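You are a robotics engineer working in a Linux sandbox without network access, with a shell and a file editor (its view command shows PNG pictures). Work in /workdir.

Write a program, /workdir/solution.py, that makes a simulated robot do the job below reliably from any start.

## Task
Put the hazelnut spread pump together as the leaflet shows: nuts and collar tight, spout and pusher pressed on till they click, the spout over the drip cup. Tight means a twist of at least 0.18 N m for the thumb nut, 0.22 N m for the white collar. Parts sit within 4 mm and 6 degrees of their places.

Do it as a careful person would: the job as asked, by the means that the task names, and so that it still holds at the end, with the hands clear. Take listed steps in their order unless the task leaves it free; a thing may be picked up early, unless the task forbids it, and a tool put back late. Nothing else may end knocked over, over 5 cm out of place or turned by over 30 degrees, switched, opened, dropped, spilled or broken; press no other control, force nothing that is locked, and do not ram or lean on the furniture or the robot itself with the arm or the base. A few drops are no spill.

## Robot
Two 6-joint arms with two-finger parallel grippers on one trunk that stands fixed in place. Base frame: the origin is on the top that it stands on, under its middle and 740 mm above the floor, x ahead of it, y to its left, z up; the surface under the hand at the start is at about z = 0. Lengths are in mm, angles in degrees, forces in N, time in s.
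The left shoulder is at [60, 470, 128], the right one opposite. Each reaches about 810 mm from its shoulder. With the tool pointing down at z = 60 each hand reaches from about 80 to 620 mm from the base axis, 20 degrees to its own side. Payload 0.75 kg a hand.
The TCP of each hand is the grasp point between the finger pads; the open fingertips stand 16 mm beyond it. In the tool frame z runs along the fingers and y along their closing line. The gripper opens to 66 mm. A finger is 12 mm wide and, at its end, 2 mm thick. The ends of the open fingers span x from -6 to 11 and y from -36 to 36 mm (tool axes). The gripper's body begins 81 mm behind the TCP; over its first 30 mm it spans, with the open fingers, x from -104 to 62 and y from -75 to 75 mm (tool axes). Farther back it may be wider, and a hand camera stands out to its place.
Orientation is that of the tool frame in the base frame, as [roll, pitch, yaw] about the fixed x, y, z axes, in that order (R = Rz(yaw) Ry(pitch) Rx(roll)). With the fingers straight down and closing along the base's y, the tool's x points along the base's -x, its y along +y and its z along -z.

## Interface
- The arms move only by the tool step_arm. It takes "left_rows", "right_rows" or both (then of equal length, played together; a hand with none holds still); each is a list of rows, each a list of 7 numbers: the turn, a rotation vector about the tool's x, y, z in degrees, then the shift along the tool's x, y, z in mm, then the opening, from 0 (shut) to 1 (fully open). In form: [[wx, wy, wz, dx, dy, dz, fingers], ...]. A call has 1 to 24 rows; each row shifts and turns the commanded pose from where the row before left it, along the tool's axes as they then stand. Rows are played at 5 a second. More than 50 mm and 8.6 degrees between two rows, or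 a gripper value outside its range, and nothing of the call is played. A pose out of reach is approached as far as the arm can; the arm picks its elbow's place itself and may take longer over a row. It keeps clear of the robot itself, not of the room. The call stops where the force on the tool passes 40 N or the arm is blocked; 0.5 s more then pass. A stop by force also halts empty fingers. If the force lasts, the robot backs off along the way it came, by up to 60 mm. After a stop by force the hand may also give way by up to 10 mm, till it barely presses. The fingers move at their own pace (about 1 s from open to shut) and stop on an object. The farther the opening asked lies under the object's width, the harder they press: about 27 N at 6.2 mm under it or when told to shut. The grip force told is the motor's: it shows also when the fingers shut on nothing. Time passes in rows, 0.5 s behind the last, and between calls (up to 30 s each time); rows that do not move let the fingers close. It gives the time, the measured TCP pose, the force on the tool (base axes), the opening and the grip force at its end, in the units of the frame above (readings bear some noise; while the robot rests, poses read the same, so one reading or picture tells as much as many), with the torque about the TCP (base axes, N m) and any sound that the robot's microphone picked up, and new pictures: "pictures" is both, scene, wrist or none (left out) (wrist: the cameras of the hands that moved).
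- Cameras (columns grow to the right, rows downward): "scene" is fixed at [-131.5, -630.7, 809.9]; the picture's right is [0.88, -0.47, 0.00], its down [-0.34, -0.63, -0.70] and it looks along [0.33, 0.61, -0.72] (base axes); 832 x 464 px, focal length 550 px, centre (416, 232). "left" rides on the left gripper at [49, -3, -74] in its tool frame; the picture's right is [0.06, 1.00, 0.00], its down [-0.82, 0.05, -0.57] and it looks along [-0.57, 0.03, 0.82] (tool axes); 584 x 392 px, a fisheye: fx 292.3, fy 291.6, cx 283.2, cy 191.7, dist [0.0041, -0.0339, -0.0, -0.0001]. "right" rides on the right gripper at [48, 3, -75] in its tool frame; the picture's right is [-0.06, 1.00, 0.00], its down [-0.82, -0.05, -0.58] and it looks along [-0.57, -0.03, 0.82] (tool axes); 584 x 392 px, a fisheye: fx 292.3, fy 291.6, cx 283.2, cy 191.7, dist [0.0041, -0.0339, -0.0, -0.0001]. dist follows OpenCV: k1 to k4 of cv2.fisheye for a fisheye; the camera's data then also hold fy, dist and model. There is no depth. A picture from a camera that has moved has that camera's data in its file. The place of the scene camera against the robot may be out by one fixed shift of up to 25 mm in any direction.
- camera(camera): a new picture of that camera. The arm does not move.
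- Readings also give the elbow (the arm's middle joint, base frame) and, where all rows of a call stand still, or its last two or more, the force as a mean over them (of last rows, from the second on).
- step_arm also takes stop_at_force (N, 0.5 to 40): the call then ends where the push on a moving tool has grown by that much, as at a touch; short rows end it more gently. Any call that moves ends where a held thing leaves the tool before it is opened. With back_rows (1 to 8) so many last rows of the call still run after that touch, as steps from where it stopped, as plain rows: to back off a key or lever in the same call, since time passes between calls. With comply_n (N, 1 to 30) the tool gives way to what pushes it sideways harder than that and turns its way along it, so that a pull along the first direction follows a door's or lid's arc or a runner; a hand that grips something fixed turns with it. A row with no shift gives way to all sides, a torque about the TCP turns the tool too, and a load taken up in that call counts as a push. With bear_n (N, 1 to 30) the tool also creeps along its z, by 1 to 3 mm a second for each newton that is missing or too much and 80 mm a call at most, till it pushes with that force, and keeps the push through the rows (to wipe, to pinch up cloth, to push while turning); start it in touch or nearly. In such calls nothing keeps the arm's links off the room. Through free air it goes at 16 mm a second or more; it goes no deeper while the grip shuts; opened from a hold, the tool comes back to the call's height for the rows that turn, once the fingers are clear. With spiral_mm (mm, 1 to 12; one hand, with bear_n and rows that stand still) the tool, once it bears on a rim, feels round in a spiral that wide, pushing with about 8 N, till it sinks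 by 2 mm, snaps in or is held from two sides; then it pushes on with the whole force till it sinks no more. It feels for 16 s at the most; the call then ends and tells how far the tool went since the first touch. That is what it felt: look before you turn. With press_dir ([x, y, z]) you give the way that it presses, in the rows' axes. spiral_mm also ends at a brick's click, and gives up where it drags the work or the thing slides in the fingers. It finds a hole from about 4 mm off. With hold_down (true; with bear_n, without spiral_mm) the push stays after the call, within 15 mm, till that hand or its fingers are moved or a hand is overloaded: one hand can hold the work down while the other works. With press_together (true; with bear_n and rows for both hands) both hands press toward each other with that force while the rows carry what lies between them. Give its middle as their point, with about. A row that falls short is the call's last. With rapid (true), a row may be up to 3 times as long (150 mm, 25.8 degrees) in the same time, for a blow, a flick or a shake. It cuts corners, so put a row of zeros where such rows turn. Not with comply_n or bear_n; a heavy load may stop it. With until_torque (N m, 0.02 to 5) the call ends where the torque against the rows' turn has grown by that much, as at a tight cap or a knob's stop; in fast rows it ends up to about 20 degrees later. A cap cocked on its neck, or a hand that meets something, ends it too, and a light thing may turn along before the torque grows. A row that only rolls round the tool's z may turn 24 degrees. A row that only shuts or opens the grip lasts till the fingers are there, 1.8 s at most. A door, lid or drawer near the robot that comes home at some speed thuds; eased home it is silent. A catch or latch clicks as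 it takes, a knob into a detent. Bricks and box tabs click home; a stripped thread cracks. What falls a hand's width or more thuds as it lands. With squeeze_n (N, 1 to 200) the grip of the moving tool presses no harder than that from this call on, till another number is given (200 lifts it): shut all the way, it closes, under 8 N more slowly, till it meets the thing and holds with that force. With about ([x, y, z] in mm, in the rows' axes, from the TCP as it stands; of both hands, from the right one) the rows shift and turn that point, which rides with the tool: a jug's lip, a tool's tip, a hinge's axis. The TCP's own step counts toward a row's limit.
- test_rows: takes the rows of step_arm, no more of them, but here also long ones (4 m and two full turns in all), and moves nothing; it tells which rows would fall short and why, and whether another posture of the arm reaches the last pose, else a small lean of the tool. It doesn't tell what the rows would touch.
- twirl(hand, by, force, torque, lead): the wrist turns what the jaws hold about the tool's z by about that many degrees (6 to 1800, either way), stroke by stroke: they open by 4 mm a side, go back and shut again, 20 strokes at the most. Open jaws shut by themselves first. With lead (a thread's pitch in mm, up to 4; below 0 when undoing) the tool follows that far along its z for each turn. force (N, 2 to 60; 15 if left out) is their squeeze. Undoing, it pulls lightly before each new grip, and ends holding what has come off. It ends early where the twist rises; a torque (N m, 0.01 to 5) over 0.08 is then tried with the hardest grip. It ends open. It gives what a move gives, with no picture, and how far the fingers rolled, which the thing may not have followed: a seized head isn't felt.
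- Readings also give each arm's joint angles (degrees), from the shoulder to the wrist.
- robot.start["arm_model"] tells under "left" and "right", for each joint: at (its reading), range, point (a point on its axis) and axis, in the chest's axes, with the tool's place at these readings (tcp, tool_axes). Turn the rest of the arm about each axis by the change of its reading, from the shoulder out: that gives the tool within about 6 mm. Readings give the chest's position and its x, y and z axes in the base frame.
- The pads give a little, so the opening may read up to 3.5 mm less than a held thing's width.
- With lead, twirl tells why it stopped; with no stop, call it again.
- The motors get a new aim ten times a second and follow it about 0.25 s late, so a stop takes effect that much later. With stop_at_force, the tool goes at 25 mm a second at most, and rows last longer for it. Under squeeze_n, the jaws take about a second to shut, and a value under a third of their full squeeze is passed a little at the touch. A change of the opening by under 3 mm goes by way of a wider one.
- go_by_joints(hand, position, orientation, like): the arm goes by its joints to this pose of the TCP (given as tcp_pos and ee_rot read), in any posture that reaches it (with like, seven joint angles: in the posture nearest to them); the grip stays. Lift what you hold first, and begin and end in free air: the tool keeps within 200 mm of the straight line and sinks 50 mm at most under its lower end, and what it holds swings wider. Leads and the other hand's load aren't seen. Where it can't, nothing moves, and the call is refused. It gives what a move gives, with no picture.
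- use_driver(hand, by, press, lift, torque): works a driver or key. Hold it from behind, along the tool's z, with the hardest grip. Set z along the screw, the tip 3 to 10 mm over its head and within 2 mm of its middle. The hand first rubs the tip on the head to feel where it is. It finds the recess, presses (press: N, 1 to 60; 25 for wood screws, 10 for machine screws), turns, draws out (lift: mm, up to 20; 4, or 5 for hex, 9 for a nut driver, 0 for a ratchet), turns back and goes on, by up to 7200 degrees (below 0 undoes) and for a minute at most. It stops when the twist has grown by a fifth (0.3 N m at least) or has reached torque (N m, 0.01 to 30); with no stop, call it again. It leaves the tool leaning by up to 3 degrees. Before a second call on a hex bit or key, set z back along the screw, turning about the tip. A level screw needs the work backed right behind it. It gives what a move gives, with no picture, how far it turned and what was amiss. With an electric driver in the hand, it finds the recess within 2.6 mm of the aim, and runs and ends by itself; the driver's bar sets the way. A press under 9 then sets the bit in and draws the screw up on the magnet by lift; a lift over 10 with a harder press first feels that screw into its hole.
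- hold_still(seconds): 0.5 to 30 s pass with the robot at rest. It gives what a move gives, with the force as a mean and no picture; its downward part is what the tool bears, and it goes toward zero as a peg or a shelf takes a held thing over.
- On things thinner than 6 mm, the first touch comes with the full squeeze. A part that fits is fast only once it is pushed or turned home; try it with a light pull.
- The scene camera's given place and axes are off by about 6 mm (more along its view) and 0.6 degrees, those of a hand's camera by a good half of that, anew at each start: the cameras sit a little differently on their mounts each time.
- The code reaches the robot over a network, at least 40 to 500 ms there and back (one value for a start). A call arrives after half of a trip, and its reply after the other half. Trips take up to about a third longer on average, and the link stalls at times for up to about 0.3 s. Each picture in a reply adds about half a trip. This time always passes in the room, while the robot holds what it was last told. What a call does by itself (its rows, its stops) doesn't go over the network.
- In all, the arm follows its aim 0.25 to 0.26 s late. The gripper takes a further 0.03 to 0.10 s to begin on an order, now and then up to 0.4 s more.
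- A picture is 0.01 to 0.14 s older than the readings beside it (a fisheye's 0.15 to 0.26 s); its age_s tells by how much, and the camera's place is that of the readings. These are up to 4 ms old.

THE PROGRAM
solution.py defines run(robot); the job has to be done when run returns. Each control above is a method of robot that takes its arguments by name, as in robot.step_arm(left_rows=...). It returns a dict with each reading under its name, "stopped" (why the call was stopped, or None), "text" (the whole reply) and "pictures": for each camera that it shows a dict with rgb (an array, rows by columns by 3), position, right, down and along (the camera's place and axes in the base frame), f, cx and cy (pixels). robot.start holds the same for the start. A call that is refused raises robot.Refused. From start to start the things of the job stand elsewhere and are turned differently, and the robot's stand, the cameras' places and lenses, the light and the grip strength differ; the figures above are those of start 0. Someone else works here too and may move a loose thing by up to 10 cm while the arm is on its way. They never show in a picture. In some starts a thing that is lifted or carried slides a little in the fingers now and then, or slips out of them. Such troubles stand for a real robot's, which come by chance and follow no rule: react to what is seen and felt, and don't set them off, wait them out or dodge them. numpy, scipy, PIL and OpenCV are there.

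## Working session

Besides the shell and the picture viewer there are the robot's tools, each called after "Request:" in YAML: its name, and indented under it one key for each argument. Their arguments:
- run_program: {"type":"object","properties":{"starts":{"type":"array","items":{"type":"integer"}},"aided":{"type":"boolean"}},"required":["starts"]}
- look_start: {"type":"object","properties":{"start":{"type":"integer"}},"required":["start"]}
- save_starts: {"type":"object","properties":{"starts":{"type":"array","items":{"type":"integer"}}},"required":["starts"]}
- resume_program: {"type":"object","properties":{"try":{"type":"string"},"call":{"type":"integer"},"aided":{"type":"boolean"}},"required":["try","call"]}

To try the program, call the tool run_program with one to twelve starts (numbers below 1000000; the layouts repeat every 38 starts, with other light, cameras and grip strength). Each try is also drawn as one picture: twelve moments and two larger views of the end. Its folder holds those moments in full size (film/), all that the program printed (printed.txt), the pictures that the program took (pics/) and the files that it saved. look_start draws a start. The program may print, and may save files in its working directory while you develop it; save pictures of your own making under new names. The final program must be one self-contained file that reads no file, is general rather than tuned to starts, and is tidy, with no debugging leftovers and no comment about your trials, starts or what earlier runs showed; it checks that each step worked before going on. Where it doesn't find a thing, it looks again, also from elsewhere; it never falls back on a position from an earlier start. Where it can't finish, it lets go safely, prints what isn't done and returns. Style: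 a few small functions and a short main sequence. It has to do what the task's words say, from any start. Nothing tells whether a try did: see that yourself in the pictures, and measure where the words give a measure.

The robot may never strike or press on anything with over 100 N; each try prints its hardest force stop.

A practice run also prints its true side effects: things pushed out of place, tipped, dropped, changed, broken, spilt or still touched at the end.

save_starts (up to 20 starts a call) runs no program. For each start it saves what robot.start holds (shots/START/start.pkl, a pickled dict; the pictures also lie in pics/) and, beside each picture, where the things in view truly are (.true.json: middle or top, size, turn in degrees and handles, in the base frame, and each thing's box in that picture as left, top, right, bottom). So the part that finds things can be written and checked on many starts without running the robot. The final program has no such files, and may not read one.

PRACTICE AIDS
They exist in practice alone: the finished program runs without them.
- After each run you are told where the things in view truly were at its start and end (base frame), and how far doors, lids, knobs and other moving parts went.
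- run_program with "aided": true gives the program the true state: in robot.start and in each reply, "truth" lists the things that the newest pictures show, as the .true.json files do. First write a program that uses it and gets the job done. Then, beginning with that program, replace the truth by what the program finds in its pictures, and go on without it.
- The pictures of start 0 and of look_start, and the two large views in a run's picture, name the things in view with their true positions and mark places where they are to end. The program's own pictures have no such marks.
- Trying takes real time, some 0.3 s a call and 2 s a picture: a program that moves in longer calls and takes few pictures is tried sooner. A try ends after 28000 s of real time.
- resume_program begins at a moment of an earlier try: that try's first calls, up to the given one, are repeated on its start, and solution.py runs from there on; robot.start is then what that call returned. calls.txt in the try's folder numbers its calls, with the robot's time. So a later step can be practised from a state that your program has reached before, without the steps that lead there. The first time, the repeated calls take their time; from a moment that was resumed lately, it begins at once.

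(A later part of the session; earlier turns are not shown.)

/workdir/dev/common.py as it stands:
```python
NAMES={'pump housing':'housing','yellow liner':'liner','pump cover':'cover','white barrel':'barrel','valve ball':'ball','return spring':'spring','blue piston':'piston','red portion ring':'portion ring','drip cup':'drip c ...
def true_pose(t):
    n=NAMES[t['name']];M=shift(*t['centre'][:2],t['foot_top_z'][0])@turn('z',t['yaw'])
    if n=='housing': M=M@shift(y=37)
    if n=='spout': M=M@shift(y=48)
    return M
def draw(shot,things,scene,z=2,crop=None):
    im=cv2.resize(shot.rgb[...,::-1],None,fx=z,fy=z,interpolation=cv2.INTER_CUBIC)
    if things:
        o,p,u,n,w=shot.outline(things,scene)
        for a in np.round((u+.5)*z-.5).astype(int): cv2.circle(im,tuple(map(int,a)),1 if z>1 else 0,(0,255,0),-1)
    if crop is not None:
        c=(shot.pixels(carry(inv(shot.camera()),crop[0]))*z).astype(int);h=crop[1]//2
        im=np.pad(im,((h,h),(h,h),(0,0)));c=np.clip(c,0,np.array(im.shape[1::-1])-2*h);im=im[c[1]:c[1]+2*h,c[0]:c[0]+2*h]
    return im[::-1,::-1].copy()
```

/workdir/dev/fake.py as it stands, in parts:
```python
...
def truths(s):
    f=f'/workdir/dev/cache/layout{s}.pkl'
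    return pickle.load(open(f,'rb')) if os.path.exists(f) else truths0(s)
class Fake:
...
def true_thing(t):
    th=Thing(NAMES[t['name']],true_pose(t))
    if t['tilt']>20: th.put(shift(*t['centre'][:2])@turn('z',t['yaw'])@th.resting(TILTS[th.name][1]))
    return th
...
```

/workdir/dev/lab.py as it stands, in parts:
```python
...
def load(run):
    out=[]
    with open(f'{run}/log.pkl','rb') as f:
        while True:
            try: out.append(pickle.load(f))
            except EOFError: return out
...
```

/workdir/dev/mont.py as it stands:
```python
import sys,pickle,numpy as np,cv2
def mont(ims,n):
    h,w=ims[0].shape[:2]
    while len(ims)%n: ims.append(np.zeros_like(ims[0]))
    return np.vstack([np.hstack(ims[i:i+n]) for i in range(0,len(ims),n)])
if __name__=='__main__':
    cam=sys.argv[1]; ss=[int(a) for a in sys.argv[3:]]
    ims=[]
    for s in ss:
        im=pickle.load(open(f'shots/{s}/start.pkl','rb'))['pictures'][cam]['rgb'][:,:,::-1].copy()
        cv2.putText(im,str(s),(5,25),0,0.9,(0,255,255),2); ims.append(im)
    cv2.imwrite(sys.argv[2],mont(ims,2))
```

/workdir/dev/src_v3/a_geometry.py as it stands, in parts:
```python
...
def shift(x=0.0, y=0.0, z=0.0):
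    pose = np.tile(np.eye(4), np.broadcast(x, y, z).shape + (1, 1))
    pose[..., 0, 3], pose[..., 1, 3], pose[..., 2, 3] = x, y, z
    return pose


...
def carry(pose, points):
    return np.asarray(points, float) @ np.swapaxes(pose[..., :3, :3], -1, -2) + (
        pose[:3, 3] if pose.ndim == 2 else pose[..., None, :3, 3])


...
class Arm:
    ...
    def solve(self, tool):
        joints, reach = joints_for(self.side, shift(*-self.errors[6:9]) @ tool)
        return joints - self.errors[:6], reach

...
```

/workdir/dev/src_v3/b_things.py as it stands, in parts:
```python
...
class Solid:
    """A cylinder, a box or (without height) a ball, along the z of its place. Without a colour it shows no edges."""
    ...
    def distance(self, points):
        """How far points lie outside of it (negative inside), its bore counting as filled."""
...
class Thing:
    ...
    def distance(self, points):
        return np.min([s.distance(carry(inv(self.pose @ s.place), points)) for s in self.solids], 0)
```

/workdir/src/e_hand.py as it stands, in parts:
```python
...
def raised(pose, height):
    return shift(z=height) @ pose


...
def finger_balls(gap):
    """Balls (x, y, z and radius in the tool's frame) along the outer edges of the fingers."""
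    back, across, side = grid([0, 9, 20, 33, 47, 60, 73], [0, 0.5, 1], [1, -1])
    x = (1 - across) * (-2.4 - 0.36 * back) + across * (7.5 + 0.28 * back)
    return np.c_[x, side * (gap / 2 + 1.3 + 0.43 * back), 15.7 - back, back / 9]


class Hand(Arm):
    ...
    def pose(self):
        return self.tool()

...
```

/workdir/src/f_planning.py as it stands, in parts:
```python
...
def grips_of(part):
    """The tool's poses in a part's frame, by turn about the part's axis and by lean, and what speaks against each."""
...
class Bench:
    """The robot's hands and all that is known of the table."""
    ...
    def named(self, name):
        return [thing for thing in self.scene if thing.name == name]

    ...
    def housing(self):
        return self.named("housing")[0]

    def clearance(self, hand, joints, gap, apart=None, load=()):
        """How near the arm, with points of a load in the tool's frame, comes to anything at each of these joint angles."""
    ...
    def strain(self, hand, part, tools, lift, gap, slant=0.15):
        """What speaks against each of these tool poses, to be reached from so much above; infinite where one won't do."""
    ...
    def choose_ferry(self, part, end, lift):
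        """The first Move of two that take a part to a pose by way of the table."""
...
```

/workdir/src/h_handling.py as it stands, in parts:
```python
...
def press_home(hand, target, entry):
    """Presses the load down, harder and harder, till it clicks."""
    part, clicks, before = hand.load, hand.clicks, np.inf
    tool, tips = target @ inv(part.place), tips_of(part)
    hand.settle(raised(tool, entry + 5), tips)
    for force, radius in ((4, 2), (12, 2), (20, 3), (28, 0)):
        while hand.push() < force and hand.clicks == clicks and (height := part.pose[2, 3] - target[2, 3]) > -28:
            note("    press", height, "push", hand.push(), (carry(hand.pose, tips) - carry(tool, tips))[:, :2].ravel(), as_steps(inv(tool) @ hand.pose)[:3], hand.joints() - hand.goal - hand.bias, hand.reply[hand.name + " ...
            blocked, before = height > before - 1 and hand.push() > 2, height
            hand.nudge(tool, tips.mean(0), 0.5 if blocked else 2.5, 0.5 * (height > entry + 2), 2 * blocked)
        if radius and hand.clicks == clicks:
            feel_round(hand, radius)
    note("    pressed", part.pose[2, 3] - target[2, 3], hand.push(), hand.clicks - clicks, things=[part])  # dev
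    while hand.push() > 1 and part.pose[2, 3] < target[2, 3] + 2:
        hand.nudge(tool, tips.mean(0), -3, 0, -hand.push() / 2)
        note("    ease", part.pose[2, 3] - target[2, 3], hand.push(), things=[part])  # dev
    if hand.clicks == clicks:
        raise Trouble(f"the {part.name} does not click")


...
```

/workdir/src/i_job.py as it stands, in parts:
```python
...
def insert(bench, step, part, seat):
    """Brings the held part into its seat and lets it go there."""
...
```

```bash
cd /workdir; sed -i 's/0.5 if blocked else 2.5, 0.5 \* (height > entry + 2), 2 \* blocked)/0.5 if blocked else 2.5, 0.4, 2 * blocked)/' src/h_handling.py; cd dev; (OMP_NUM_THREADS=1 nohup python3 fake.py 1:20 > /tmp/fa.txt 2>&1 &) ; (OMP_NUM_THREADS=1 nohup python3 fake.py 20:38 > /tmp/fb.txt 2>&1 &); cat truth.py; cat ../runs/027_start0/printed.txt | head -30 | cut -c1-220; python3 - <<'E'
import sys;sys.path.insert(0,'/workdir/dev')
from lab import load
L=load('/workdir/runs/027_start0')
for i in (40,41,200):
    n,kw,r=L[i];print(n,r['text'][:1500]);print(r.keys(),len(r.get('truth',[])))
for n,kw,r in L:
    if r.get('truth'): print(n,r['truth'][0]);break
print([ (n,'truth' in r) for n,kw,r in L[30:50]])
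E
```

```text
import json,numpy as np
def things(s):
    seen={}
    for c in ['scene','left','right']:
        d=json.load(open(f'/workdir/shots/{s}/pics/000_{c}.true.json'))
        for t in d['things']: seen[(t['name'],tuple(t['centre']))]=t
    return list(seen.values())
[4] == drip cup 1.91 left (array([ 23.4,  -0.4, 134.6,   5.5,  41.8, -44.5]), np.float64(287.34984561341844)) (array([ 64.8,  29.9,  86.2,   1.3,  58.6, -23.9]), np.float64(480.72045305555565)) lean 8.0
[13] <1>   pump 0.68 [ 0.2  0.1  0.2 -0.3  0.2  0.4] | mine-true [ 1.8 -4.1 -0.2] tilt 0.2/0
[13] <2>   pump 0.68 [ 0.2  0.1  0.2 -0.3  0.2  0.4] | mine-true [ 1.8 -4.1 -0.2] tilt 0.2/0
[17] <3>   on table 0.4 [ 0.1 -2.  -0. ] | mine-true [ 5.  -4.6 -0.1] tilt 0.0/0
[20] <4>   on table 0.37 [ 0.2 -0.3 -0. ] | mine-true [ 5.2 -4.9 -0.1] tilt 0.0/0
[24] settled 4 0.32 0.59 -0.13
[25] <5>   on table 0.41 [-0.2 -0.3 -0. ] | mine-true [ 4.9 -5.1 -0.1] tilt 0.0/0
[28] <6>   load 0.49 2.0 [ 0.4 -1.1 -0.3  0.1 -1.   0.6] | mine-true [ 5.9 -4.9  0.2] tilt 1.7/4
[34] <7>   load 0.55 2.0 [ 0.6 -0.1  0.1  0.4 -0.8 -2.9] | rel: mine [  -0.2 -103.4   44.9] tilt 1.0 true [  -1.8 -102.2   42. ] tilt 3 yaw -180.0 z [31.0, 54.0]
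[34] <8>   over 0.6 [-0.  -0.   0.  -0.1 -0.1  0.1] | rel: mine [  -0.1 -103.4   44.7] tilt 1.0 true [  -1.8 -102.2   42. ] tilt 3 yaw -180.0 z [31.0, 54.0]
[37] settled 3 0.46 0.25 -3.13
[37]     lower 7.25 push 0.14 -3.13 [0.1 0.4] [1.7, -3.8, 3.2]
[38]     lower 5.56 push 0.36 -2.82 [0.1 0.3] [1.0, -2.2, 4.4]
[39]     lower 3.97 push 0.98 -2.42 [0.2 0.1] [-0.2, 0.8, 3.8]
[40]     lower 3.23 push 1.8 -1.19 [-0.  -0.3] [1.8, -3.1, 5.8]
[41]     lower 2.84 push 2.97 0.42 [-0.1 -0.5] [0.4, -1.5, 6.6]
[42]     lower 2.06 push 4.57 1.64 [-0.3 -0.9] [-1.7, 1.8, 8.4]
[43] <9>   load 0.47 2.1 [ 0.5 -0.4 -0.7 -0.2 -0.3 -1.8] | rel: mine [   0.6 -102.7   19.5] tilt 0.8 true [  -0.7 -101.3   16. ] tilt 1 yaw -180.0 z [7.0, 26.0]
[46] <10>   pump 0.59 [-0.2 -0.1  0.2 -0.2  0.4 -0.5] | rel: mine [   1.  -102.8   17.1] tilt 0.6 true [  -0.7 -101.3   16. ] tilt 0 yaw -180.0 z [7.0, 25.0]
saved step0.pkl at call 46
[46] == liner 1.57 left (array([ 43.1,   9.8, 105.4,   0.7,  59.4, -20.4]), np.float64(412.373896359904)) (array([ 56.2,  31.8,  68.1,   1.9,  75.3, -31.4]), np.float64(532.6021204096434)) lean 8.0
[53] <11>   pump 0.61 [-0.2 -0.1 -0.4  0.6 -0.1 -0. ] | rel: mine [  -1.5 -100.8   16.9] tilt 0.4 true [  -0.7 -101.3   16. ] tilt 0 yaw -180.0 z [7.0, 25.0]
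[53] <12>   pump 0.61 [-0.2 -0.1 -0.4  0.6 -0.1 -0. ] | rel: mine [  -1.5 -100.8   16.9] tilt 0.4 true [  -0.7 -101.3   16. ] tilt 0 yaw -180.0 z [7.0, 25.0]
[57] <13>   on table 0.55 [0.  0.4 0. ] | mine-true [ 4.  -4.5 -0.5] tilt 0.0/0
[60] <14>   on table 0.54 [-0.2  0.   0. ] | mine-true [ 3.8 -4.5 -0.5] tilt 0.0/0
[64] settled 4 0.47 -0.01 -1.29
[65] <15>   on table 0.57 [0.  0.1 0. ] | mine-true [ 3.8 -4.4 -0.5] tilt 0.0/0
[68] <16>   load 0.58 3.0 [-0.7 -0.1  0.5 -1.8 -1.1  0.6] | mine-true [ 4.3 -4.4 -0.6] tilt 2.2/2
[74] <17>   load 0.6 3.0 [ 0.1 -0.1  0.1 -0.  -0.  -0.5] | rel: mine [  0.3  -0.4 150.7] tilt 2.5 true [ -0.1   0.2 151. ] tilt 2 yaw 158.0 z [102.0, 201.0]
[74] <18>   over 0.5 [-0.  -0.   0.   0.1 -0.2  0. ] | rel: mine [  0.2  -0.2 150.7] tilt 2.5 true [ -0.1   0.2 151. ] tilt 2 yaw 158.0 z [102.0, 201.0]
step_arm time: 62.5
left_tcp_pos: [267.0, 24.3, 29.1]
left_ee_rot: [177.8, 4.2, 92.0]
left_ft_force: [1.8, -3.1, 5.8]
left_mean force: [1.55, -2.75, 5.3]
left_ft_torque: [0.15, -0.04, 0.01]
left_finger_gap: 2.0
left_gripper_force: 27.3
left_joint angles: [65.2, 30.6, 0.0, 84.6, -0.5, 60.1, -22.5]
left_elbow: [143.0, 280.6, 356.5]
right_tcp_pos: [224.5, -410.8, 330.3]
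right_ee_rot: [169.3, -3.9, -117.4]
right_ft_force: [-0.6, 0.1, -0.3]
right_mean force: [-1.01, -0.43, -0.18]
right_ft_torque: [0.01, 0.0, 0.02]
right_finger_gap: 66.0
right_gripper_force: 0.1
right_joint angles: [14.9, -24.8, 0.0, 95.2, 5.0, 120.1, -45.3]
right_elbow: [-10.2, -486.7, 424.4]
left joints allow a turn about the tool's z of: [150.0, -190.0]
chest position: [-0.1, 0.1, 128.1]
chest axes: [[1.0, 0.0, 0.0], [0.0, 1.0, 0.0], [0.0, 0.0, 1.0]]
dict_keys(['stopped', 'text', 'time', 'left_tcp_pos', 'left_ee_rot', 'left_ft_force', 'left_mean force', 'left_ft_torque', 'left_finger_gap', 'left_gripper_force', 'left_joint angles', 'left_elbow', 'right_tcp_pos', 'right_ee_rot', 'right_ft_force', 'right_mean force', 'right_ft_torque', 'right_finger_gap', 'right_gripper_force', 'right_joint angles', 'right_elbow', "left joints allow a turn about the tool's z of", 'chest position', 'chest axes', 'truth', 'pictures']) 16
step_arm time: 63.7
left_tcp_pos: [266.9, 24.1, 28.7]
left_ee_rot: [177.8, 4.3, 92.0]
left_ft_force: [0.4, -1.5, 6.6]
left_mean force: [0.65, -1.54, 6.47]
left_ft_torque: [0.13, -0.06, 0.02]
left_finger_gap: 2.1
left_gripper_force: 26.9
left_joint angles: [65.3, 30.6, 0.0, 84.7, -0.5, 59.9, -22.5]
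left_elbow: [143.0, 280.6, 356.5]
right_tcp_pos: [224.5, -410.8, 330.3]
right_ee_rot: [169.3, -3.9, -117.4]
right_ft_force: [-0.9, -0.4, -0.2]
right_mean force: [-0.5, -0.38, -0.42]
right_ft_torque: [-0.02, -0.01, -0.02]
right_finger_gap: 66.0
right_gripper_force: 0.0
right_joint angles: [14.9, -24.8, 0.0, 95.2, 5.0, 120.1, -45.3]
right_elbow: [-10.2, -486.7, 424.4]
left joints allow a turn about the tool's z of: [150.0, -190.0]
chest position: [-0.1, 0.1, 128.1]
chest axes: [[1.0, 0.0, 0.0], [0.0, 1.0, 0.0], [0.0, 0.0, 1.0]]
dict_keys(['stopped', 'text', 'time', 'left_tcp_pos', 'left_ee_rot', 'left_ft_force', 'left_mean force', 'left_ft_torque', 'left_finger_gap', 'left_gripper_force', 'left_joint angles', 'left_elbow', 'right_tcp_pos', 'right_ee_rot', 'right_ft_force', 'right_mean force', 'right_ft_torque', 'right_finger_gap', 'right_gripper_force', 'right_joint angles', 'right_elbow', "left joints allow a turn about the tool's z of", 'chest position', 'chest axes', 'truth', 'pictures']) 16
step_arm time: 280.1
left_tcp_pos: [398.5, -33.0, 143.9]
left_ee_rot: [177.0, 20.1, 122.2]
left_ft_force: [10.7, -15.4, 3.1]
left_mean force: [10.38, -15.81, 3.06]
left_ft_torque: [0.19, 0.22, -0.04]
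left_finger_gap: 26.5
left_gripper_force: 26.5
left_joint angles: [56.9, 39.8, 0.0, 48.1, -2.8, 72.0, 0.0]
left_elbow: [188.8, 265.7, 320.6]
right_tcp_pos: [225.1, -410.6, 329.9]
right_ee_rot: [169.2, -4.0, -117.5]
right_ft_force: [0.4, 0.0, 0.7]
right_mean force: [-0.5, -0.5, -0.16]
right_ft_torque: [0.02, 0.02, 0.02]
right_finger_gap: 66.0
right_gripper_force: 0.1
right_joint angles: [14.9, -24.6, 0.0, 95.2, 4.9, 120.1, -45.3]
right_elbow: [-8.3, -487.5, 426.3]
left joints allow a turn about the tool's z of: [170.0, -170.0]
chest position: [-0.1, 0.1, 128.1]
chest axes: [[1.0, 0.0, 0.0], [0.0, 1.0, 0.0], [0.0, 0.0, 1.0]]
dict_keys(['stopped', 'text', 'time', 'left_tcp_pos', 'left_ee_rot', 'left_ft_force', 'left_mean force', 'left_ft_torque', 'left_finger_gap', 'left_gripper_force', 'left_joint angles', 'left_elbow', 'right_tcp_pos', 'right_ee_rot', 'right_ft_force', 'right_mean force', 'right_ft_torque', 'right_finger_gap', 'right_gripper_force', 'right_joint angles', 'right_elbow', "left joints allow a turn about the tool's z of", 'chest position', 'chest axes', 'truth', 'pictures']) 16
start {'name': 'pump housing', 'centre': [352.0, 30.0, 64.0], 'size': [176.0, 206.0, 127.0], 'yaw': -84.0, 'tilt': 0, 'foot_top_z': [0.0, 127.0]}
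[('go_by_joints', True), ('step_arm', True), ('step_arm', True), ('step_arm', True), ('camera', True), ('step_arm', True), ('step_arm', True), ('step_arm', True), ('step_arm', True), ('step_arm', True), ('step_arm', True), ('step_arm', True), ('step_arm', True), ('camera', True), ('step_arm', True), ('step_arm', True), ('camera', True), ('step_arm', True), ('go_by_joints', True), ('step_arm', True)]
```

```bash
sleep 420; cat /tmp/fa.txt /tmp/fb.txt | sed 's/ calls.*room \[\]//; s/-150:150//g' | tail -n +7 | grep -v "^2[0-3] "
```

```text
5 T 1355 | drip 2.2l-8 59s | line 1.1l0 66s | cove 0.8l0 60s | thum 1.3l16 sr/0 224s | thum 0.8l0 sl/0 199s | barr 1.3r16 75s | ball 2.0r8 46s | spri 1.0r8 59s | pist 0.8r16 61s | coll 2.4l32 sl/0 176s | port 1.7r8 68s | spou 2.0r16 77s | push 1.2r16 70s
6 T 1382 | drip 1.8l8 66s | line 2.6l24 62s | cove 2.0l24 58s | thum 5.2l40 sr/0 218s | thum 1.3l8 sl/0 187s | barr 4.9l48 64s | ball 2.5r16 54s | spri 1.5r16 58s | pist 1.4r24 63s | coll 1.2r16 sr/3 174s | port 3.9r24 66s | spou 2.5r24 FERRY 130s | push 1.8r24 67s
7 T 1386 | drip 5.0r16 FERRY 100s | line 1.2l0 73s | cove 1.0l8 61s | thum 1.3l16 sl/6 201s | thum 0.8l0 sl/0 200s | barr 1.7r24 77s | ball 2.5r8 48s | spri 1.2r16 65s | pist 1.2r16 59s | coll 2.2r24 sl/0 172s | port 1.8r16 71s | spou 1.4r16 78s | push 1.7r24 71s
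8 T 1407 | drip 1.8l0 56s | line 4.6r40 70s | cove 2.0l24 66s | thum 4.1l32 sr/0 206s | thum 0.9l8 sl/0 229s | barr 1.9r24 79s | ball 2.5r16 48s | spri 1.6r16 59s | pist 1.3r24 63s | coll 1.5r16 sr/3 163s | port 2.4r24 62s | spou 2.0r16 FERRY 120s | push 1.8r24 73s
9 T 1441 | drip 1.7l8 52s | line 1.1l0 63s | cove 0.8l0 64s | thum 1.3l16 sr/0 252s | thum 0.8l0 sl/0 219s | barr 1.7r24 74s | ball 2.5r16 45s | spri 1.2l8 70s | pist 1.4r24 67s | coll 1.2r16 sl/0 185s | port 5.3r-16 82s | spou 2.0r16 87s | push 1.8r24 69s
10 T 1587 | drip 2.6l8 62s | line 2.1l16 64s | cove 2.1l16 61s | thum 3.1l32 sl-40:40/24 321s | thum 1.4l8 sl/0 222s | barr 2.5l32 65s | ball 8.3r48 59s | spri 2.0l24 65s | pist 1.9l24 60s | coll 1.9l24 sl/12 154s | port 2.5l24 FERRY 119s | spou 3.0l24 FERRY 147s | push 2.5l32 74s
11 T 1399 | drip 1.7l0 54s | line 2.1l16 67s | cove 1.5l16 60s | thum 1.2l16 sr/0 225s | thum 2.3l24 sr/0 239s | barr 1.0r16 65s | ball 1.8r0 49s | spri 0.9r8 61s | pist 0.6r8 63s | coll 0.8r8 sr/0 169s | port 4.3r24 64s | spou 2.1r8 96s | push 1.0r8 74s
12 T 1375 | drip 1.7l0 51s | line 1.7l8 61s | cove 1.3l16 57s | thum 2.8l32 sr/0 213s | thum 0.8l0 sl/0 204s | barr 1.3r16 78s | ball 2.0r8 46s | spri 1.1r16 58s | pist 0.8r16 59s | coll 0.9r8 sr/0 205s | port 1.6r8 63s | spou 5.1r24 95s | push 1.7r16 73s
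13 T 1361 | drip 1.6l0 60s | line 2.5l24 67s | cove 2.6l24 62s | thum 4.3l32 sr/0 218s | thum 1.1l8 sl/0 206s | barr 2.4r32 78s | ball 2.8r16 49s | spri 1.8r24 61s | pist 1.6r24 60s | coll 1.8r16 sr/9 171s | port 2.5r24 66s | spou 2.6r24 75s | push 2.1r24 74s
14 T 1380 | drip 1.5l0 60s | line 1.5l8 65s | cove 1.4l8 60s | thum 1.3r16 sr/0 209s | thum 1.1l0 sl/0 215s | barr 1.7l24 68s | ball 2.6r16 54s | spri 1.7r24 63s | pist 2.4r32 65s | coll 1.5r16 sl/0 180s | port 2.3r24 67s | spou 2.7r24 87s | push 1.9r24 73s
spout: no hand can take the spout to its place
15 T 1268 | drip 1.7l0 52s | line 1.1l0 65s | cove 0.8l0 58s | thum 0.9l8 sl/0 203s | thum 1.0l0 sl/0 214s | barr 6.0r48 79s | ball 5.7r40 47s | spri 2.1l24 65s | pist 1.3l24 60s | coll 1.0l0 sl/0 165s | port 5.4r40 68s | spou FAIL  0s | push 6.2r48 77s
16 T 1368 | drip 2.2l-8 57s | line 1.1l0 62s | cove 0.7l0 59s | thum 0.9l0 sl/0 195s | thum 1.5l8 sl/0 236s | barr 2.9r32 74s | ball 3.6r24 45s | spri 2.5r32 65s | pist 2.3r32 65s | coll 2.4r24 sl/0 181s | port 3.1l8 58s | spou 2.2l0 83s | push 3.0l32 75s
24 T 1405 | drip 2.0l0 54s | line 1.1l0 63s | cove 0.7l0 57s | thum 1.2l16 sl/3 237s | thum 1.0l8 sl/0 200s | barr 4.2r40 77s | ball 4.5r32 44s | spri 0.8l8 67s | pist 1.4l24 58s | coll 4.4l32 sl/0 158s | port 5.3r40 73s | spou 1.6l8 FERRY 130s | push 4.0l40 73s
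25 T 1396 | drip 2.5r16 54s | line 2.4l16 70s | cove 2.5l24 59s | thum 3.8l32 sr-60:60/18 266s | thum 1.4l16 sr/0 214s | barr 2.8l32 73s | ball 2.6r16 57s | spri 2.4r16 64s | pist 1.5r24 62s | coll 1.5r16 sr/6 158s | port 2.7r24 61s | spou 2.5r24 76s | push 2.0r24 69s
26 T 1394 | drip 1.8l0 58s | line 1.3l0 64s | cove 1.0l8 60s | thum 1.9l24 sr/0 206s | thum 0.8l0 sl/0 240s | barr 2.4r24 75s | ball 2.9r16 53s | spri 1.8r24 62s | pist 1.7r24 62s | coll 1.7r24 sl/0 179s | port 2.4r24 71s | spou 2.3r24 74s | push 2.4r24 76s
27 T 1372 | drip 1.7l0 61s | line 1.1l0 63s | cove 0.6l0 53s | thum 1.0l8 sl/0 232s | thum 2.0l-8 sl/0 201s | barr 4.1r40 78s | ball 4.2r32 48s | spri 0.7l0 66s | pist 2.7l32 57s | coll 3.0l32 sl/0 170s | port 5.4r48 68s | spou 5.0l40 82s | push 4.5r40 80s
28 T 1341 | drip 1.8l8 57s | line 3.8l32 64s | cove 4.5l32 64s | thum 2.2l24 sr/0 206s | thum 2.7r24 sr/12 217s | barr 1.8r24 73s | ball 2.5r16 47s | spri 1.6r16 59s | pist 1.4r24 61s | coll 1.2r16 sr/3 175s | port 2.0r16 58s | spou 2.3r16 80s | push 1.8r24 70s
29 T 1519 | drip 1.7l0 59s | line 1.6l8 65s | cove 1.2l16 62s | thum 2.4l24 sl-60:60/18 257s | thum 1.5l0 sl/0 208s | barr 4.6l40 68s | ball 8.4r48 62s | spri 10.2r60 62s | pist 8.2r60 66s | coll 1.3l16 sl/6 181s | port 2.2l16 FERRY 113s | spou 2.6l24 FERRY 133s | push 1.8l24 68s
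30 T 1396 | drip 1.8l0 56s | line 1.2l0 66s | cove 0.7l0 58s | thum 1.3l16 sr/3 221s | thum 1.0l0 sl/0 243s | barr 1.2l16 69s | ball 3.8r32 55s | spri 2.9r32 59s | pist 2.9r32 61s | coll 0.9l8 sl/0 164s | port 3.9r32 70s | spou 5.0r40 83s | push 1.1l16 78s
31 T 1355 | drip 1.8l8 59s | line 1.1l0 64s | cove 0.7l0 57s | thum 1.3l16 sr/0 216s | thum 0.9l0 sl/0 212s | barr 1.3r16 75s | ball 2.0r8 46s | spri 1.1r8 62s | pist 0.8r16 62s | coll 0.9r8 sl/0 168s | port 1.7r8 76s | spou 1.6r16 75s | push 1.9r16 69s
32 T 1349 | drip 1.5l0 57s | line 1.2l0 68s | cove 1.0l8 56s | thum 1.9l24 sr/0 208s | thum 0.9l0 sl/0 203s | barr 1.9r24 73s | ball 2.5r16 46s | spri 1.5r16 62s | pist 1.1l16 68s | coll 1.3r16 sl/0 180s | port 3.1l24 63s | spou 2.4r24 81s | push 1.8r24 70s
33 T 1349 | drip 2.0l8 55s | line 2.7l24 68s | cove 2.9l24 62s | thum 1.4r0 sr/0 229s | thum 1.8r16 sr/0 204s | barr 1.4r16 67s | ball 1.7r0 46s | spri 0.7r0 61s | pist 0.5r8 57s | coll 0.7r0 sr/0 165s | port 1.2r0 64s | spou 1.4r0 88s | push 1.4r16 73s
34 T 1375 | drip 1.6l0 60s | line 2.3l16 65s | cove 2.1l24 60s | thum 4.5l32 sr/0 221s | thum 3.0l-8 sl/0 234s | barr 1.8r24 77s | ball 2.5r16 46s | spri 1.5r16 59s | pist 1.4r24 61s | coll 1.2r16 sr/3 166s | port 9.2r48 64s | spou 2.4r16 83s | push 2.3r24 68s
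35 T 1390 | drip 1.7l0 51s | line 1.1l0 62s | cove 0.9l0 54s | thum 0.9l8 sl/0 216s | thum 0.8l0 sl/0 200s | barr 1.2l16 65s | ball 2.6r16 54s | spri 1.7r24 60s | pist 1.5r24 60s | coll 1.5r16 sl/0 166s | port 2.2l8 64s | spou 1.5l0 FERRY 137s | push 2.0r24 85s
36 T 1294 | drip 1.5l0 56s | line 1.1l0 63s | cove 0.7l0 60s | thum 0.8l0 sl/0 211s | thum 2.2l8 sl/0 208s | barr 1.0l16 65s | ball 1.8r0 54s | spri - | pist 0.5r8 60s | coll 0.8r8 sl/0 178s | port 1.3r8 68s | spou 2.9r24 91s | push 1.3r16 68s
```

```bash
cd /workdir/dev; tail -n 5 /tmp/fa.txt | sed 's/ calls.*room \[\]//; s/-150:150//g' | grep -v "^1[56] "; tail -n 2 /tmp/fb.txt | grep -v ^36| sed 's/ calls.*room \[\]//; s/-150:150//g'; cat > t_plan.py <<'E'
import fake
from fake import *
def setup(n,k):
    fake.R=R=Fake(n);R.n=n;b=Bench(R);b.table=Solid('table',(410,590),-5000,5000,0,shift(300,0));b.scene+=[true_thing(t) for t in truths(n) if t['name'] in NAMES]
    for st in STEPS[:k]:
        x=[x for x in b.named(st.name) if x.base is not b.housing]
        if x: x=x[0];x.base=b.housing;x.place=x.seat=shift(*st.spot,SEATS[st.name])
    return b
if __name__=='__main__':
  for n,k in eval(sys.argv[1]):
    b=setup(n,k);st=STEPS[k];part=[x for x in b.named(st.name) if x.base is not b.housing][0];grips,cost=grips_of(part);w=GRIPS[part.name].width
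    print(n,st.name,part.pose[:3,3],part.pose[2,2],'pump',b.housing.pose[:3,3],np.degrees(np.arctan2(*b.housing.pose[1::-1,0])),[(t.name,round(float(t.distance(carry(part.pose,part.hull)).min()))) for t in b.scene if t is not part and t.distance(carry(part.pose,part.hull)).min()<60])
    end=b.housing.pose@shift(*st.spot,SEATS[st.name]+st.end)
    for h in b.hands:
        a=cost+b.strain(h,part,part.pose@grips,45,min(w+APPROACH_GAP,66));c=cost+b.strain(h,part,end@grips,max(st.entry-st.end,0)+20,min(w+RELEASE_GAP,66))
        print(' ',h.name,'take',a.min(0)[:len(LEANS)],'\n   leave',c.min(0)[:len(LEANS)])
    print('  ferry',b.choose_ferry(part,end,max(st.entry-st.end,0)+20)[:2])
E
OMP_NUM_THREADS=1 python3 t_plan.py "[(4,9),(15,11)]"
```

```text
14 T 1380 | drip 1.5l0 60s | line 1.5l8 65s | cove 1.4l8 60s | thum 1.3r16 sr/0 209s | thum 1.1l0 sl/0 215s | barr 1.7l24 68s | ball 2.6r16 54s | spri 1.7r24 63s | pist 2.4r32 65s | coll 1.5r16 sl/0 180s | port 2.3r24 67s | spou 2.7r24 87s | push 1.9r24 73s
spout: no hand can take the spout to its place
17 T 1369 | drip 2.0l8 56s | line 2.8l24 65s | cove 1.7r24 62s | thum 5.5l40 sr/0 220s | thum 1.2l16 sl/3 204s | barr 1.1r16 81s | ball 1.8r0 49s | spri 0.8r8 61s | pist 0.6r8 60s | coll 1.0r8 sr/0 182s | port 1.5r8 63s | spou 2.5r16 77s | push 1.1r8 74s
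35 T 1390 | drip 1.7l0 51s | line 1.1l0 62s | cove 0.9l0 54s | thum 0.9l8 sl/0 216s | thum 0.8l0 sl/0 200s | barr 1.2l16 65s | ball 2.6r16 54s | spri 1.7r24 60s | pist 1.5r24 60s | coll 1.5r16 sl/0 166s | port 2.2l8 64s | spou 1.5l0 FERRY 137s | push 2.0r24 85s
4 collar [527.  18.   0.] 1.0 pump [390. -25.   0.] -90.0 [('housing', 44)]
  left take [inf inf inf inf inf inf inf inf inf inf inf inf inf inf inf inf] 
   leave [ inf  inf  inf  1.8  2.2  3.2  4.4  7.9 12.  17.2  inf  inf  6.1  8.6 12.5 17.4]
  right take [inf inf inf inf inf inf inf inf inf inf inf inf inf inf inf inf] 
   leave [ inf  inf  1.   1.4  2.2  3.2  4.5  7.9 11.9 17.3  inf  3.5  5.3  8.3 12.4 17.3]
  ferry (inf, None)
15 spout [481.7  77.5   0. ] 1.0 pump [377.  109.6   0. ] -89.0 [('housing', 25), ('liner', 47)]
  left take [inf inf inf inf inf inf inf inf inf inf inf inf inf inf inf inf] 
   leave [ 0.6  0.6  0.9  1.5  2.3  3.4  4.9  7.9 11.8 16.5  1.4  2.7  5.   8.1 12.2 17.2]
  right take [inf inf inf inf inf inf inf inf inf inf inf inf inf inf inf inf] 
   leave [ inf  inf  inf  inf  inf  inf  5.7  inf  inf  inf  inf  inf  inf  inf  inf 18.4]
  ferry (inf, None)
```

```bash
cd /workdir/dev; tail -n 2 /tmp/fa.txt | sed 's/ calls.*room \[\]//; s/-150:150//g'; tail -n 1 /tmp/fb.txt | sed 's/ calls.*room \[\]//; s/-150:150//g'; cat > t_plan2.py <<'E'
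from t_plan import *
def best(b,part):
    grips,cost=grips_of(part);w=GRIPS[part.name].width;out=[]
    for h in b.hands:
        T=part.pose@grips;ok=np.isfinite(cost)&(abs(T[...,2,1])<.15);room=np.full(cost.shape,99.)
        for z in (45,22,0):
            q,reach=h.solve(raised(T,z));ok&=~(((q<WORK_RANGE[:,0])|(q>WORK_RANGE[:,1])).any(-1)|(reach>FARTHEST))
            if ok.any(): room[ok]=np.minimum(room[ok],b.clearance(h,q[ok],min(w+18,66),part))
        room[~ok]=-99;i,j=np.unravel_index(room.argmax(),room.shape);out.append((round(room.max(),1),h.name,TURNS[i],LEANS[j%len(LEANS)]))
    return max(out)
for n in eval('np.r_['+sys.argv[1]+']'):
    b0=setup(n,0);o=[]
    for k,st in enumerate(STEPS):
        b=setup(n,k);P=[x for x in b.named(st.name) if x.base is not b.housing]
        if not P: continue
        r=best(b,P[0])
        if r[0]<7 and not(st.name=='ball' and r[0]>5): o.append((st.name,r,best(b0,min(b0.named(st.name),key=lambda t:norm(t.pose-P[0].pose)))))
    print(n,o,flush=True)
E
(OMP_NUM_THREADS=1 python3 t_plan2.py 0:19 > /tmp/pa.txt &  OMP_NUM_THREADS=1 python3 t_plan2.py 19:38 > /tmp/pb.txt; wait); cat /tmp/pa.txt /tmp/pb.txt | sed 's/np.float64//g;s/np.int64//g' | grep -v "\[\]"
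```

```text
spring: no hand can take the spring to its place
19 T 1279 | drip 1.6l0 57s | line 1.2l0 63s | cove 0.8l0 60s | thum 0.8l0 sl/0 203s | thum 1.0l8 sl/0 221s | barr 1.0r16 75s | ball 1.8r0 47s | spri FAIL  0s | pist 0.6r8 60s | coll 0.8r8 sl/0 167s | port 1.6r8 69s | spou 1.6r8 78s | push 1.0r8 72s
37 T 1323 | drip 1.7l0 58s | line 2.7l24 62s | cove 0.8l0 63s | thum 0.9l8 sl/0 214s | thum 0.8l0 sl/0 222s | barr 1.1r16 74s | ball 2.0r8 47s | spri 0.9l8 69s | pist FAIL  0s | coll 3.8r40 sl/0 173s | port 1.7r8 72s | spou 1.9r8 88s | push 1.2r16 66s
0 [('ball', ((4.3), 'right', (240), (-48)), ((4.3), 'right', (240), (-48)))]
1 [('ball', ((4.3), 'right', (255), (-48)), ((4.3), 'right', (255), (-48)))]
2 [('ball', ((4.3), 'right', (345), (-48)), ((3.9), 'right', (210), (-40)))]
3 [('ball', ((4.3), 'right', (345), (-48)), ((4.3), 'right', (345), (-48)))]
4 [('ball', ((4.3), 'right', (315), (-48)), ((4.3), 'right', (315), (-48))), ('collar', ((-3.4), 'left', (30), (32)), ((-3.4), 'left', (30), (32)))]
5 [('ball', ((4.3), 'right', (270), (-48)), ((4.3), 'right', (330), (-48)))]
6 [('ball', ((4.3), 'right', (300), (-48)), ((4.3), 'right', (300), (-48)))]
7 [('ball', ((4.3), 'right', (255), (-48)), ((4.3), 'right', (255), (-48)))]
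8 [('ball', ((4.3), 'right', (255), (-48)), ((4.3), 'right', (255), (-48)))]
9 [('ball', ((4.3), 'right', (240), (-48)), ((4.3), 'right', (240), (-48))), ('portion ring', ((4.8), 'right', (120), (-16)), ((4.8), 'right', (120), (-16)))]
10 [('ball', ((4.3), 'right', (315), (-48)), ((4.3), 'right', (315), (-48)))]
11 [('ball', ((4.3), 'right', (315), (-48)), ((4.3), 'right', (315), (-48)))]
12 [('ball', ((4.3), 'right', (345), (-48)), ((4.3), 'right', (345), (-48)))]
13 [('ball', ((4.3), 'right', (225), (-48)), ((4.3), 'right', (225), (-48)))]
14 [('ball', ((4.3), 'right', (315), (-48)), ((4.3), 'right', (315), (-48)))]
15 [('ball', ((4.3), 'right', (285), (-48)), ((4.3), 'right', (330), (-48))), ('spout', ((-10.8), 'left', (135), (0)), ((-2.5), 'left', (300), (0)))]
16 [('ball', ((4.3), 'right', (0), (-48)), ((4.3), 'right', (240), (-48)))]
17 [('ball', ((4.3), 'right', (315), (-48)), ((4.3), 'right', (315), (-48)))]
18 [('ball', ((4.3), 'right', (285), (-48)), ((4.3), 'right', (285), (-48)))]
19 [('ball', ((4.3), 'right', (345), (-48)), ((4.3), 'right', (345), (-48))), ('spring', ((0.1), 'right', (270), (90)), ((0.1), 'right', (270), (90)))]
20 [('ball', ((4.3), 'right', (240), (-48)), ((4.3), 'right', (240), (-48)))]
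21 [('ball', ((4.3), 'right', (345), (-48)), ((4.3), 'right', (345), (-48)))]
22 [('ball', ((4.3), 'right', (300), (-48)), ((4.3), 'right', (300), (-48)))]
23 [('ball', ((4.3), 'right', (345), (-48)), ((4.3), 'right', (240), (-48)))]
24 [('ball', ((4.3), 'right', (255), (-48)), ((4.3), 'right', (255), (-48)))]
25 [('ball', ((4.3), 'right', (210), (-48)), ((4.3), 'right', (210), (-48)))]
26 [('ball', ((4.3), 'right', (345), (-48)), ((4.3), 'right', (30), (-48)))]
27 [('ball', ((4.3), 'right', (315), (-48)), ((4.3), 'right', (315), (-48)))]
28 [('ball', ((4.3), 'right', (270), (-48)), ((4.3), 'right', (270), (-48)))]
29 [('ball', ((4.3), 'right', (315), (-48)), ((4.3), 'right', (315), (-48)))]
30 [('ball', ((4.3), 'right', (285), (-48)), ((4.3), 'right', (285), (-48)))]
31 [('ball', ((4.3), 'right', (15), (-48)), ((4.3), 'right', (15), (-48)))]
32 [('ball', ((4.3), 'right', (300), (-48)), ((4.3), 'right', (300), (-48)))]
33 [('ball', ((4.3), 'right', (330), (-48)), ((4.3), 'right', (330), (-48)))]
34 [('ball', ((4.3), 'right', (300), (-48)), ((4.3), 'right', (300), (-48))), ('portion ring', ((2.7), 'right', (330), (48)), ((2.7), 'right', (330), (48)))]
35 [('ball', ((4.3), 'right', (345), (-48)), ((4.3), 'right', (345), (-48)))]
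36 [('ball', ((4.3), 'right', (270), (-48)), ((4.3), 'right', (270), (-48)))]
37 [('ball', ((4.3), 'right', (315), (-48)), ((4.3), 'right', (315), (-48))), ('piston', ((-3.4), 'right', (270), (90)), ((-3.4), 'right', (270), (90)))]
```

```bash
cd /workdir/dev; cat > t_plan3.py <<'E'
from t_plan import *
for n,k,k0 in [(4,9,9),(4,9,0),(15,11,11),(15,11,0),(19,7,7),(37,8,8)]:
    b=setup(n,k0);part=b.named(STEPS[k].name)[0];grips,cost=grips_of(part);w=GRIPS[part.name].width;out=[]
    print(n,part.name,k0,part.pose[:3,3],part.pose[:3,2],-part.pose[:3,1],[(t.name,round(float(t.distance(carry(part.pose,part.hull)).min()))) for t in b.scene if t is not part and t.distance(carry(part.pose,part.hull)).min()<70])
    balls=np.vstack([finger_balls(min(w+18,66)),BODY_BALLS])
    for h in b.hands:
        T=part.pose@grips;ok=np.isfinite(cost)&(abs(T[...,2,1])<.15);room=np.full(cost.shape,99.)
        for z in (45,22,0):
            q,reach=h.solve(raised(T,z));ok&=~(((q<WORK_RANGE[:,0])|(q>WORK_RANGE[:,1])).any(-1)|(reach>FARTHEST))
            if ok.any(): room[ok]=np.minimum(room[ok],b.clearance(h,q[ok],min(w+18,66),part))
        for i,j in np.argwhere(ok):
            P=carry(T[i,j],balls[:,:3]);d=[(round((t.distance(P)-balls[:,3]).min(),1),t.name,balls[(t.distance(P)-balls[:,3]).argmin()].round().tolist()) for t in b.scene if t is not part]
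            out.append((round(room[i,j],1),h.name,TURNS[i],LEANS[j%len(LEANS)],min(d),round(P[:,2].min(),1)))
    for o in sorted(out)[::-1][:5]: print('   ',o)
E
OMP_NUM_THREADS=1 python3 t_plan3.py | sed 's/np.float64//g;s/np.int64//g'; python3 - <<'E'
import cv2,sys
sys.path.insert(0,'/workdir/dev')
from mont import mont
cv2.imwrite('/tmp/a.png',mont([cv2.imread(f'/workdir/shots/{n}/pics/000_scene.png') for n in (4,15,19,37)],2))
E
```

```text
4 collar 9 [527.  18.   0.] [0. 0. 1.] [-0.9  0.5 -0. ] [('housing', 44), ('liner', 68), ('leaflet', 66)]
    ((-3.4), 'left', (210), (-32), ((-3.4), 'housing', [-0.0, 66.0, -57.0, 8.0]), (11.3))
    ((-3.4), 'left', (30), (32), ((-3.4), 'housing', [-0.0, -66.0, -57.0, 8.0]), (9.6))
    ((-7.0), 'left', (30), (40), ((-7.0), 'leaflet', [0.0, 60.0, -98.0, 26.0]), (9.9))
    ((-8.5), 'left', (210), (-40), ((-8.5), 'leaflet', [0.0, -60.0, -98.0, 26.0]), (11.9))
    ((-10.6), 'right', (210), (48), ((-10.6), 'housing', [0.0, 60.0, -98.0, 26.0]), (10.0))
4 collar 0 [527.  18.   0.] [0. 0. 1.] [-0.9  0.5 -0. ] [('housing', 44), ('thumb nut', 68), ('leaflet', 66)]
    ((-3.4), 'left', (210), (-32), ((-3.4), 'housing', [-0.0, 66.0, -57.0, 8.0]), (11.3))
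    ((-3.4), 'left', (30), (32), ((-3.4), 'housing', [-0.0, -66.0, -57.0, 8.0]), (9.6))
    ((-7.0), 'left', (30), (40), ((-7.0), 'leaflet', [0.0, 60.0, -98.0, 26.0]), (9.9))
    ((-8.5), 'left', (210), (-40), ((-8.5), 'leaflet', [0.0, -60.0, -98.0, 26.0]), (11.9))
    ((-11.5), 'left', (45), (40), ((-11.5), 'housing', [-0.0, -66.0, -57.0, 8.0]), (9.9))
15 spout 11 [481.7  77.5   0. ] [0. 0. 1.] [ 0.8 -0.6 -0. ] [('housing', 25), ('liner', 47)]
    ((-10.8), 'left', (135), (0), ((-10.8), 'cover', [-62.0, 0.0, -106.0, 28.0]), (8.3))
    ((-15.8), 'left', (285), (0), ((-15.8), 'cover', [48.0, 0.0, -86.0, 24.0]), (8.3))
    ((-16.4), 'left', (270), (0), ((-16.4), 'housing', [24.0, -49.0, -44.0, 7.0]), (8.3))
    ((-18.3), 'left', (315), (0), ((-18.3), 'cover', [48.0, 0.0, -86.0, 24.0]), (8.3))
    ((-18.6), 'left', (300), (0), ((-18.6), 'cover', [48.0, 0.0, -86.0, 24.0]), (8.3))
15 spout 0 [481.7  77.5   0. ] [0. 0. 1.] [ 0.8 -0.6 -0. ] [('housing', 25)]
    ((-2.5), 'left', (300), (0), ((-2.5), 'housing', [28.0, -55.0, -57.0, 8.0]), (8.3))
    ((-5.2), 'left', (315), (0), ((-5.2), 'housing', [28.0, 55.0, -57.0, 8.0]), (8.3))
    ((-5.3), 'left', (120), (0), ((-5.3), 'housing', [-29.0, 55.0, -57.0, 8.0]), (8.3))
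    ((-7.9), 'left', (135), (0), ((-7.9), 'housing', [-29.0, -55.0, -57.0, 8.0]), (8.3))
    ((-9.3), 'left', (285), (0), ((-9.3), 'housing', [28.0, -55.0, -57.0, 8.0]), (8.3))
19 spring 7 [ 240.2 -240.5   11.8] [0.1 1.  0. ] [ 0.  0. -1.] [('piston', 60), ('spout', 4), ('block', 63)]
    ((0.1), 'right', (270), (90), ((0.1), 'spout', [-10.0, -30.0, -4.0, 2.0]), (4.1))
    ((-16.3), 'right', (270), (75), ((-16.3), 'cover', [-84.0, 0.0, -106.0, 28.0]), (3.5))
    ((-21.4), 'right', (90), (-48), ((-21.4), 'cover', [0.0, 0.0, -135.0, 48.0]), (1.7))
    ((-21.4), 'left', (90), (-48), ((-21.4), 'cover', [0.0, 0.0, -135.0, 48.0]), (1.7))
    ((-35.8), 'right', (90), (-40), ((-35.8), 'cover', [0.0, 0.0, -135.0, 48.0]), (1.9))
37 piston 8 [ 514.6 -320.3   13.7] [ 1.   0.2 -0.1] [-0.1 -0.  -1. ] [('block', 30)]
    ((-3.4), 'right', (270), (90), ((82.5), 'block', [48.0, 0.0, -86.0, 24.0]), (-1.1))
```

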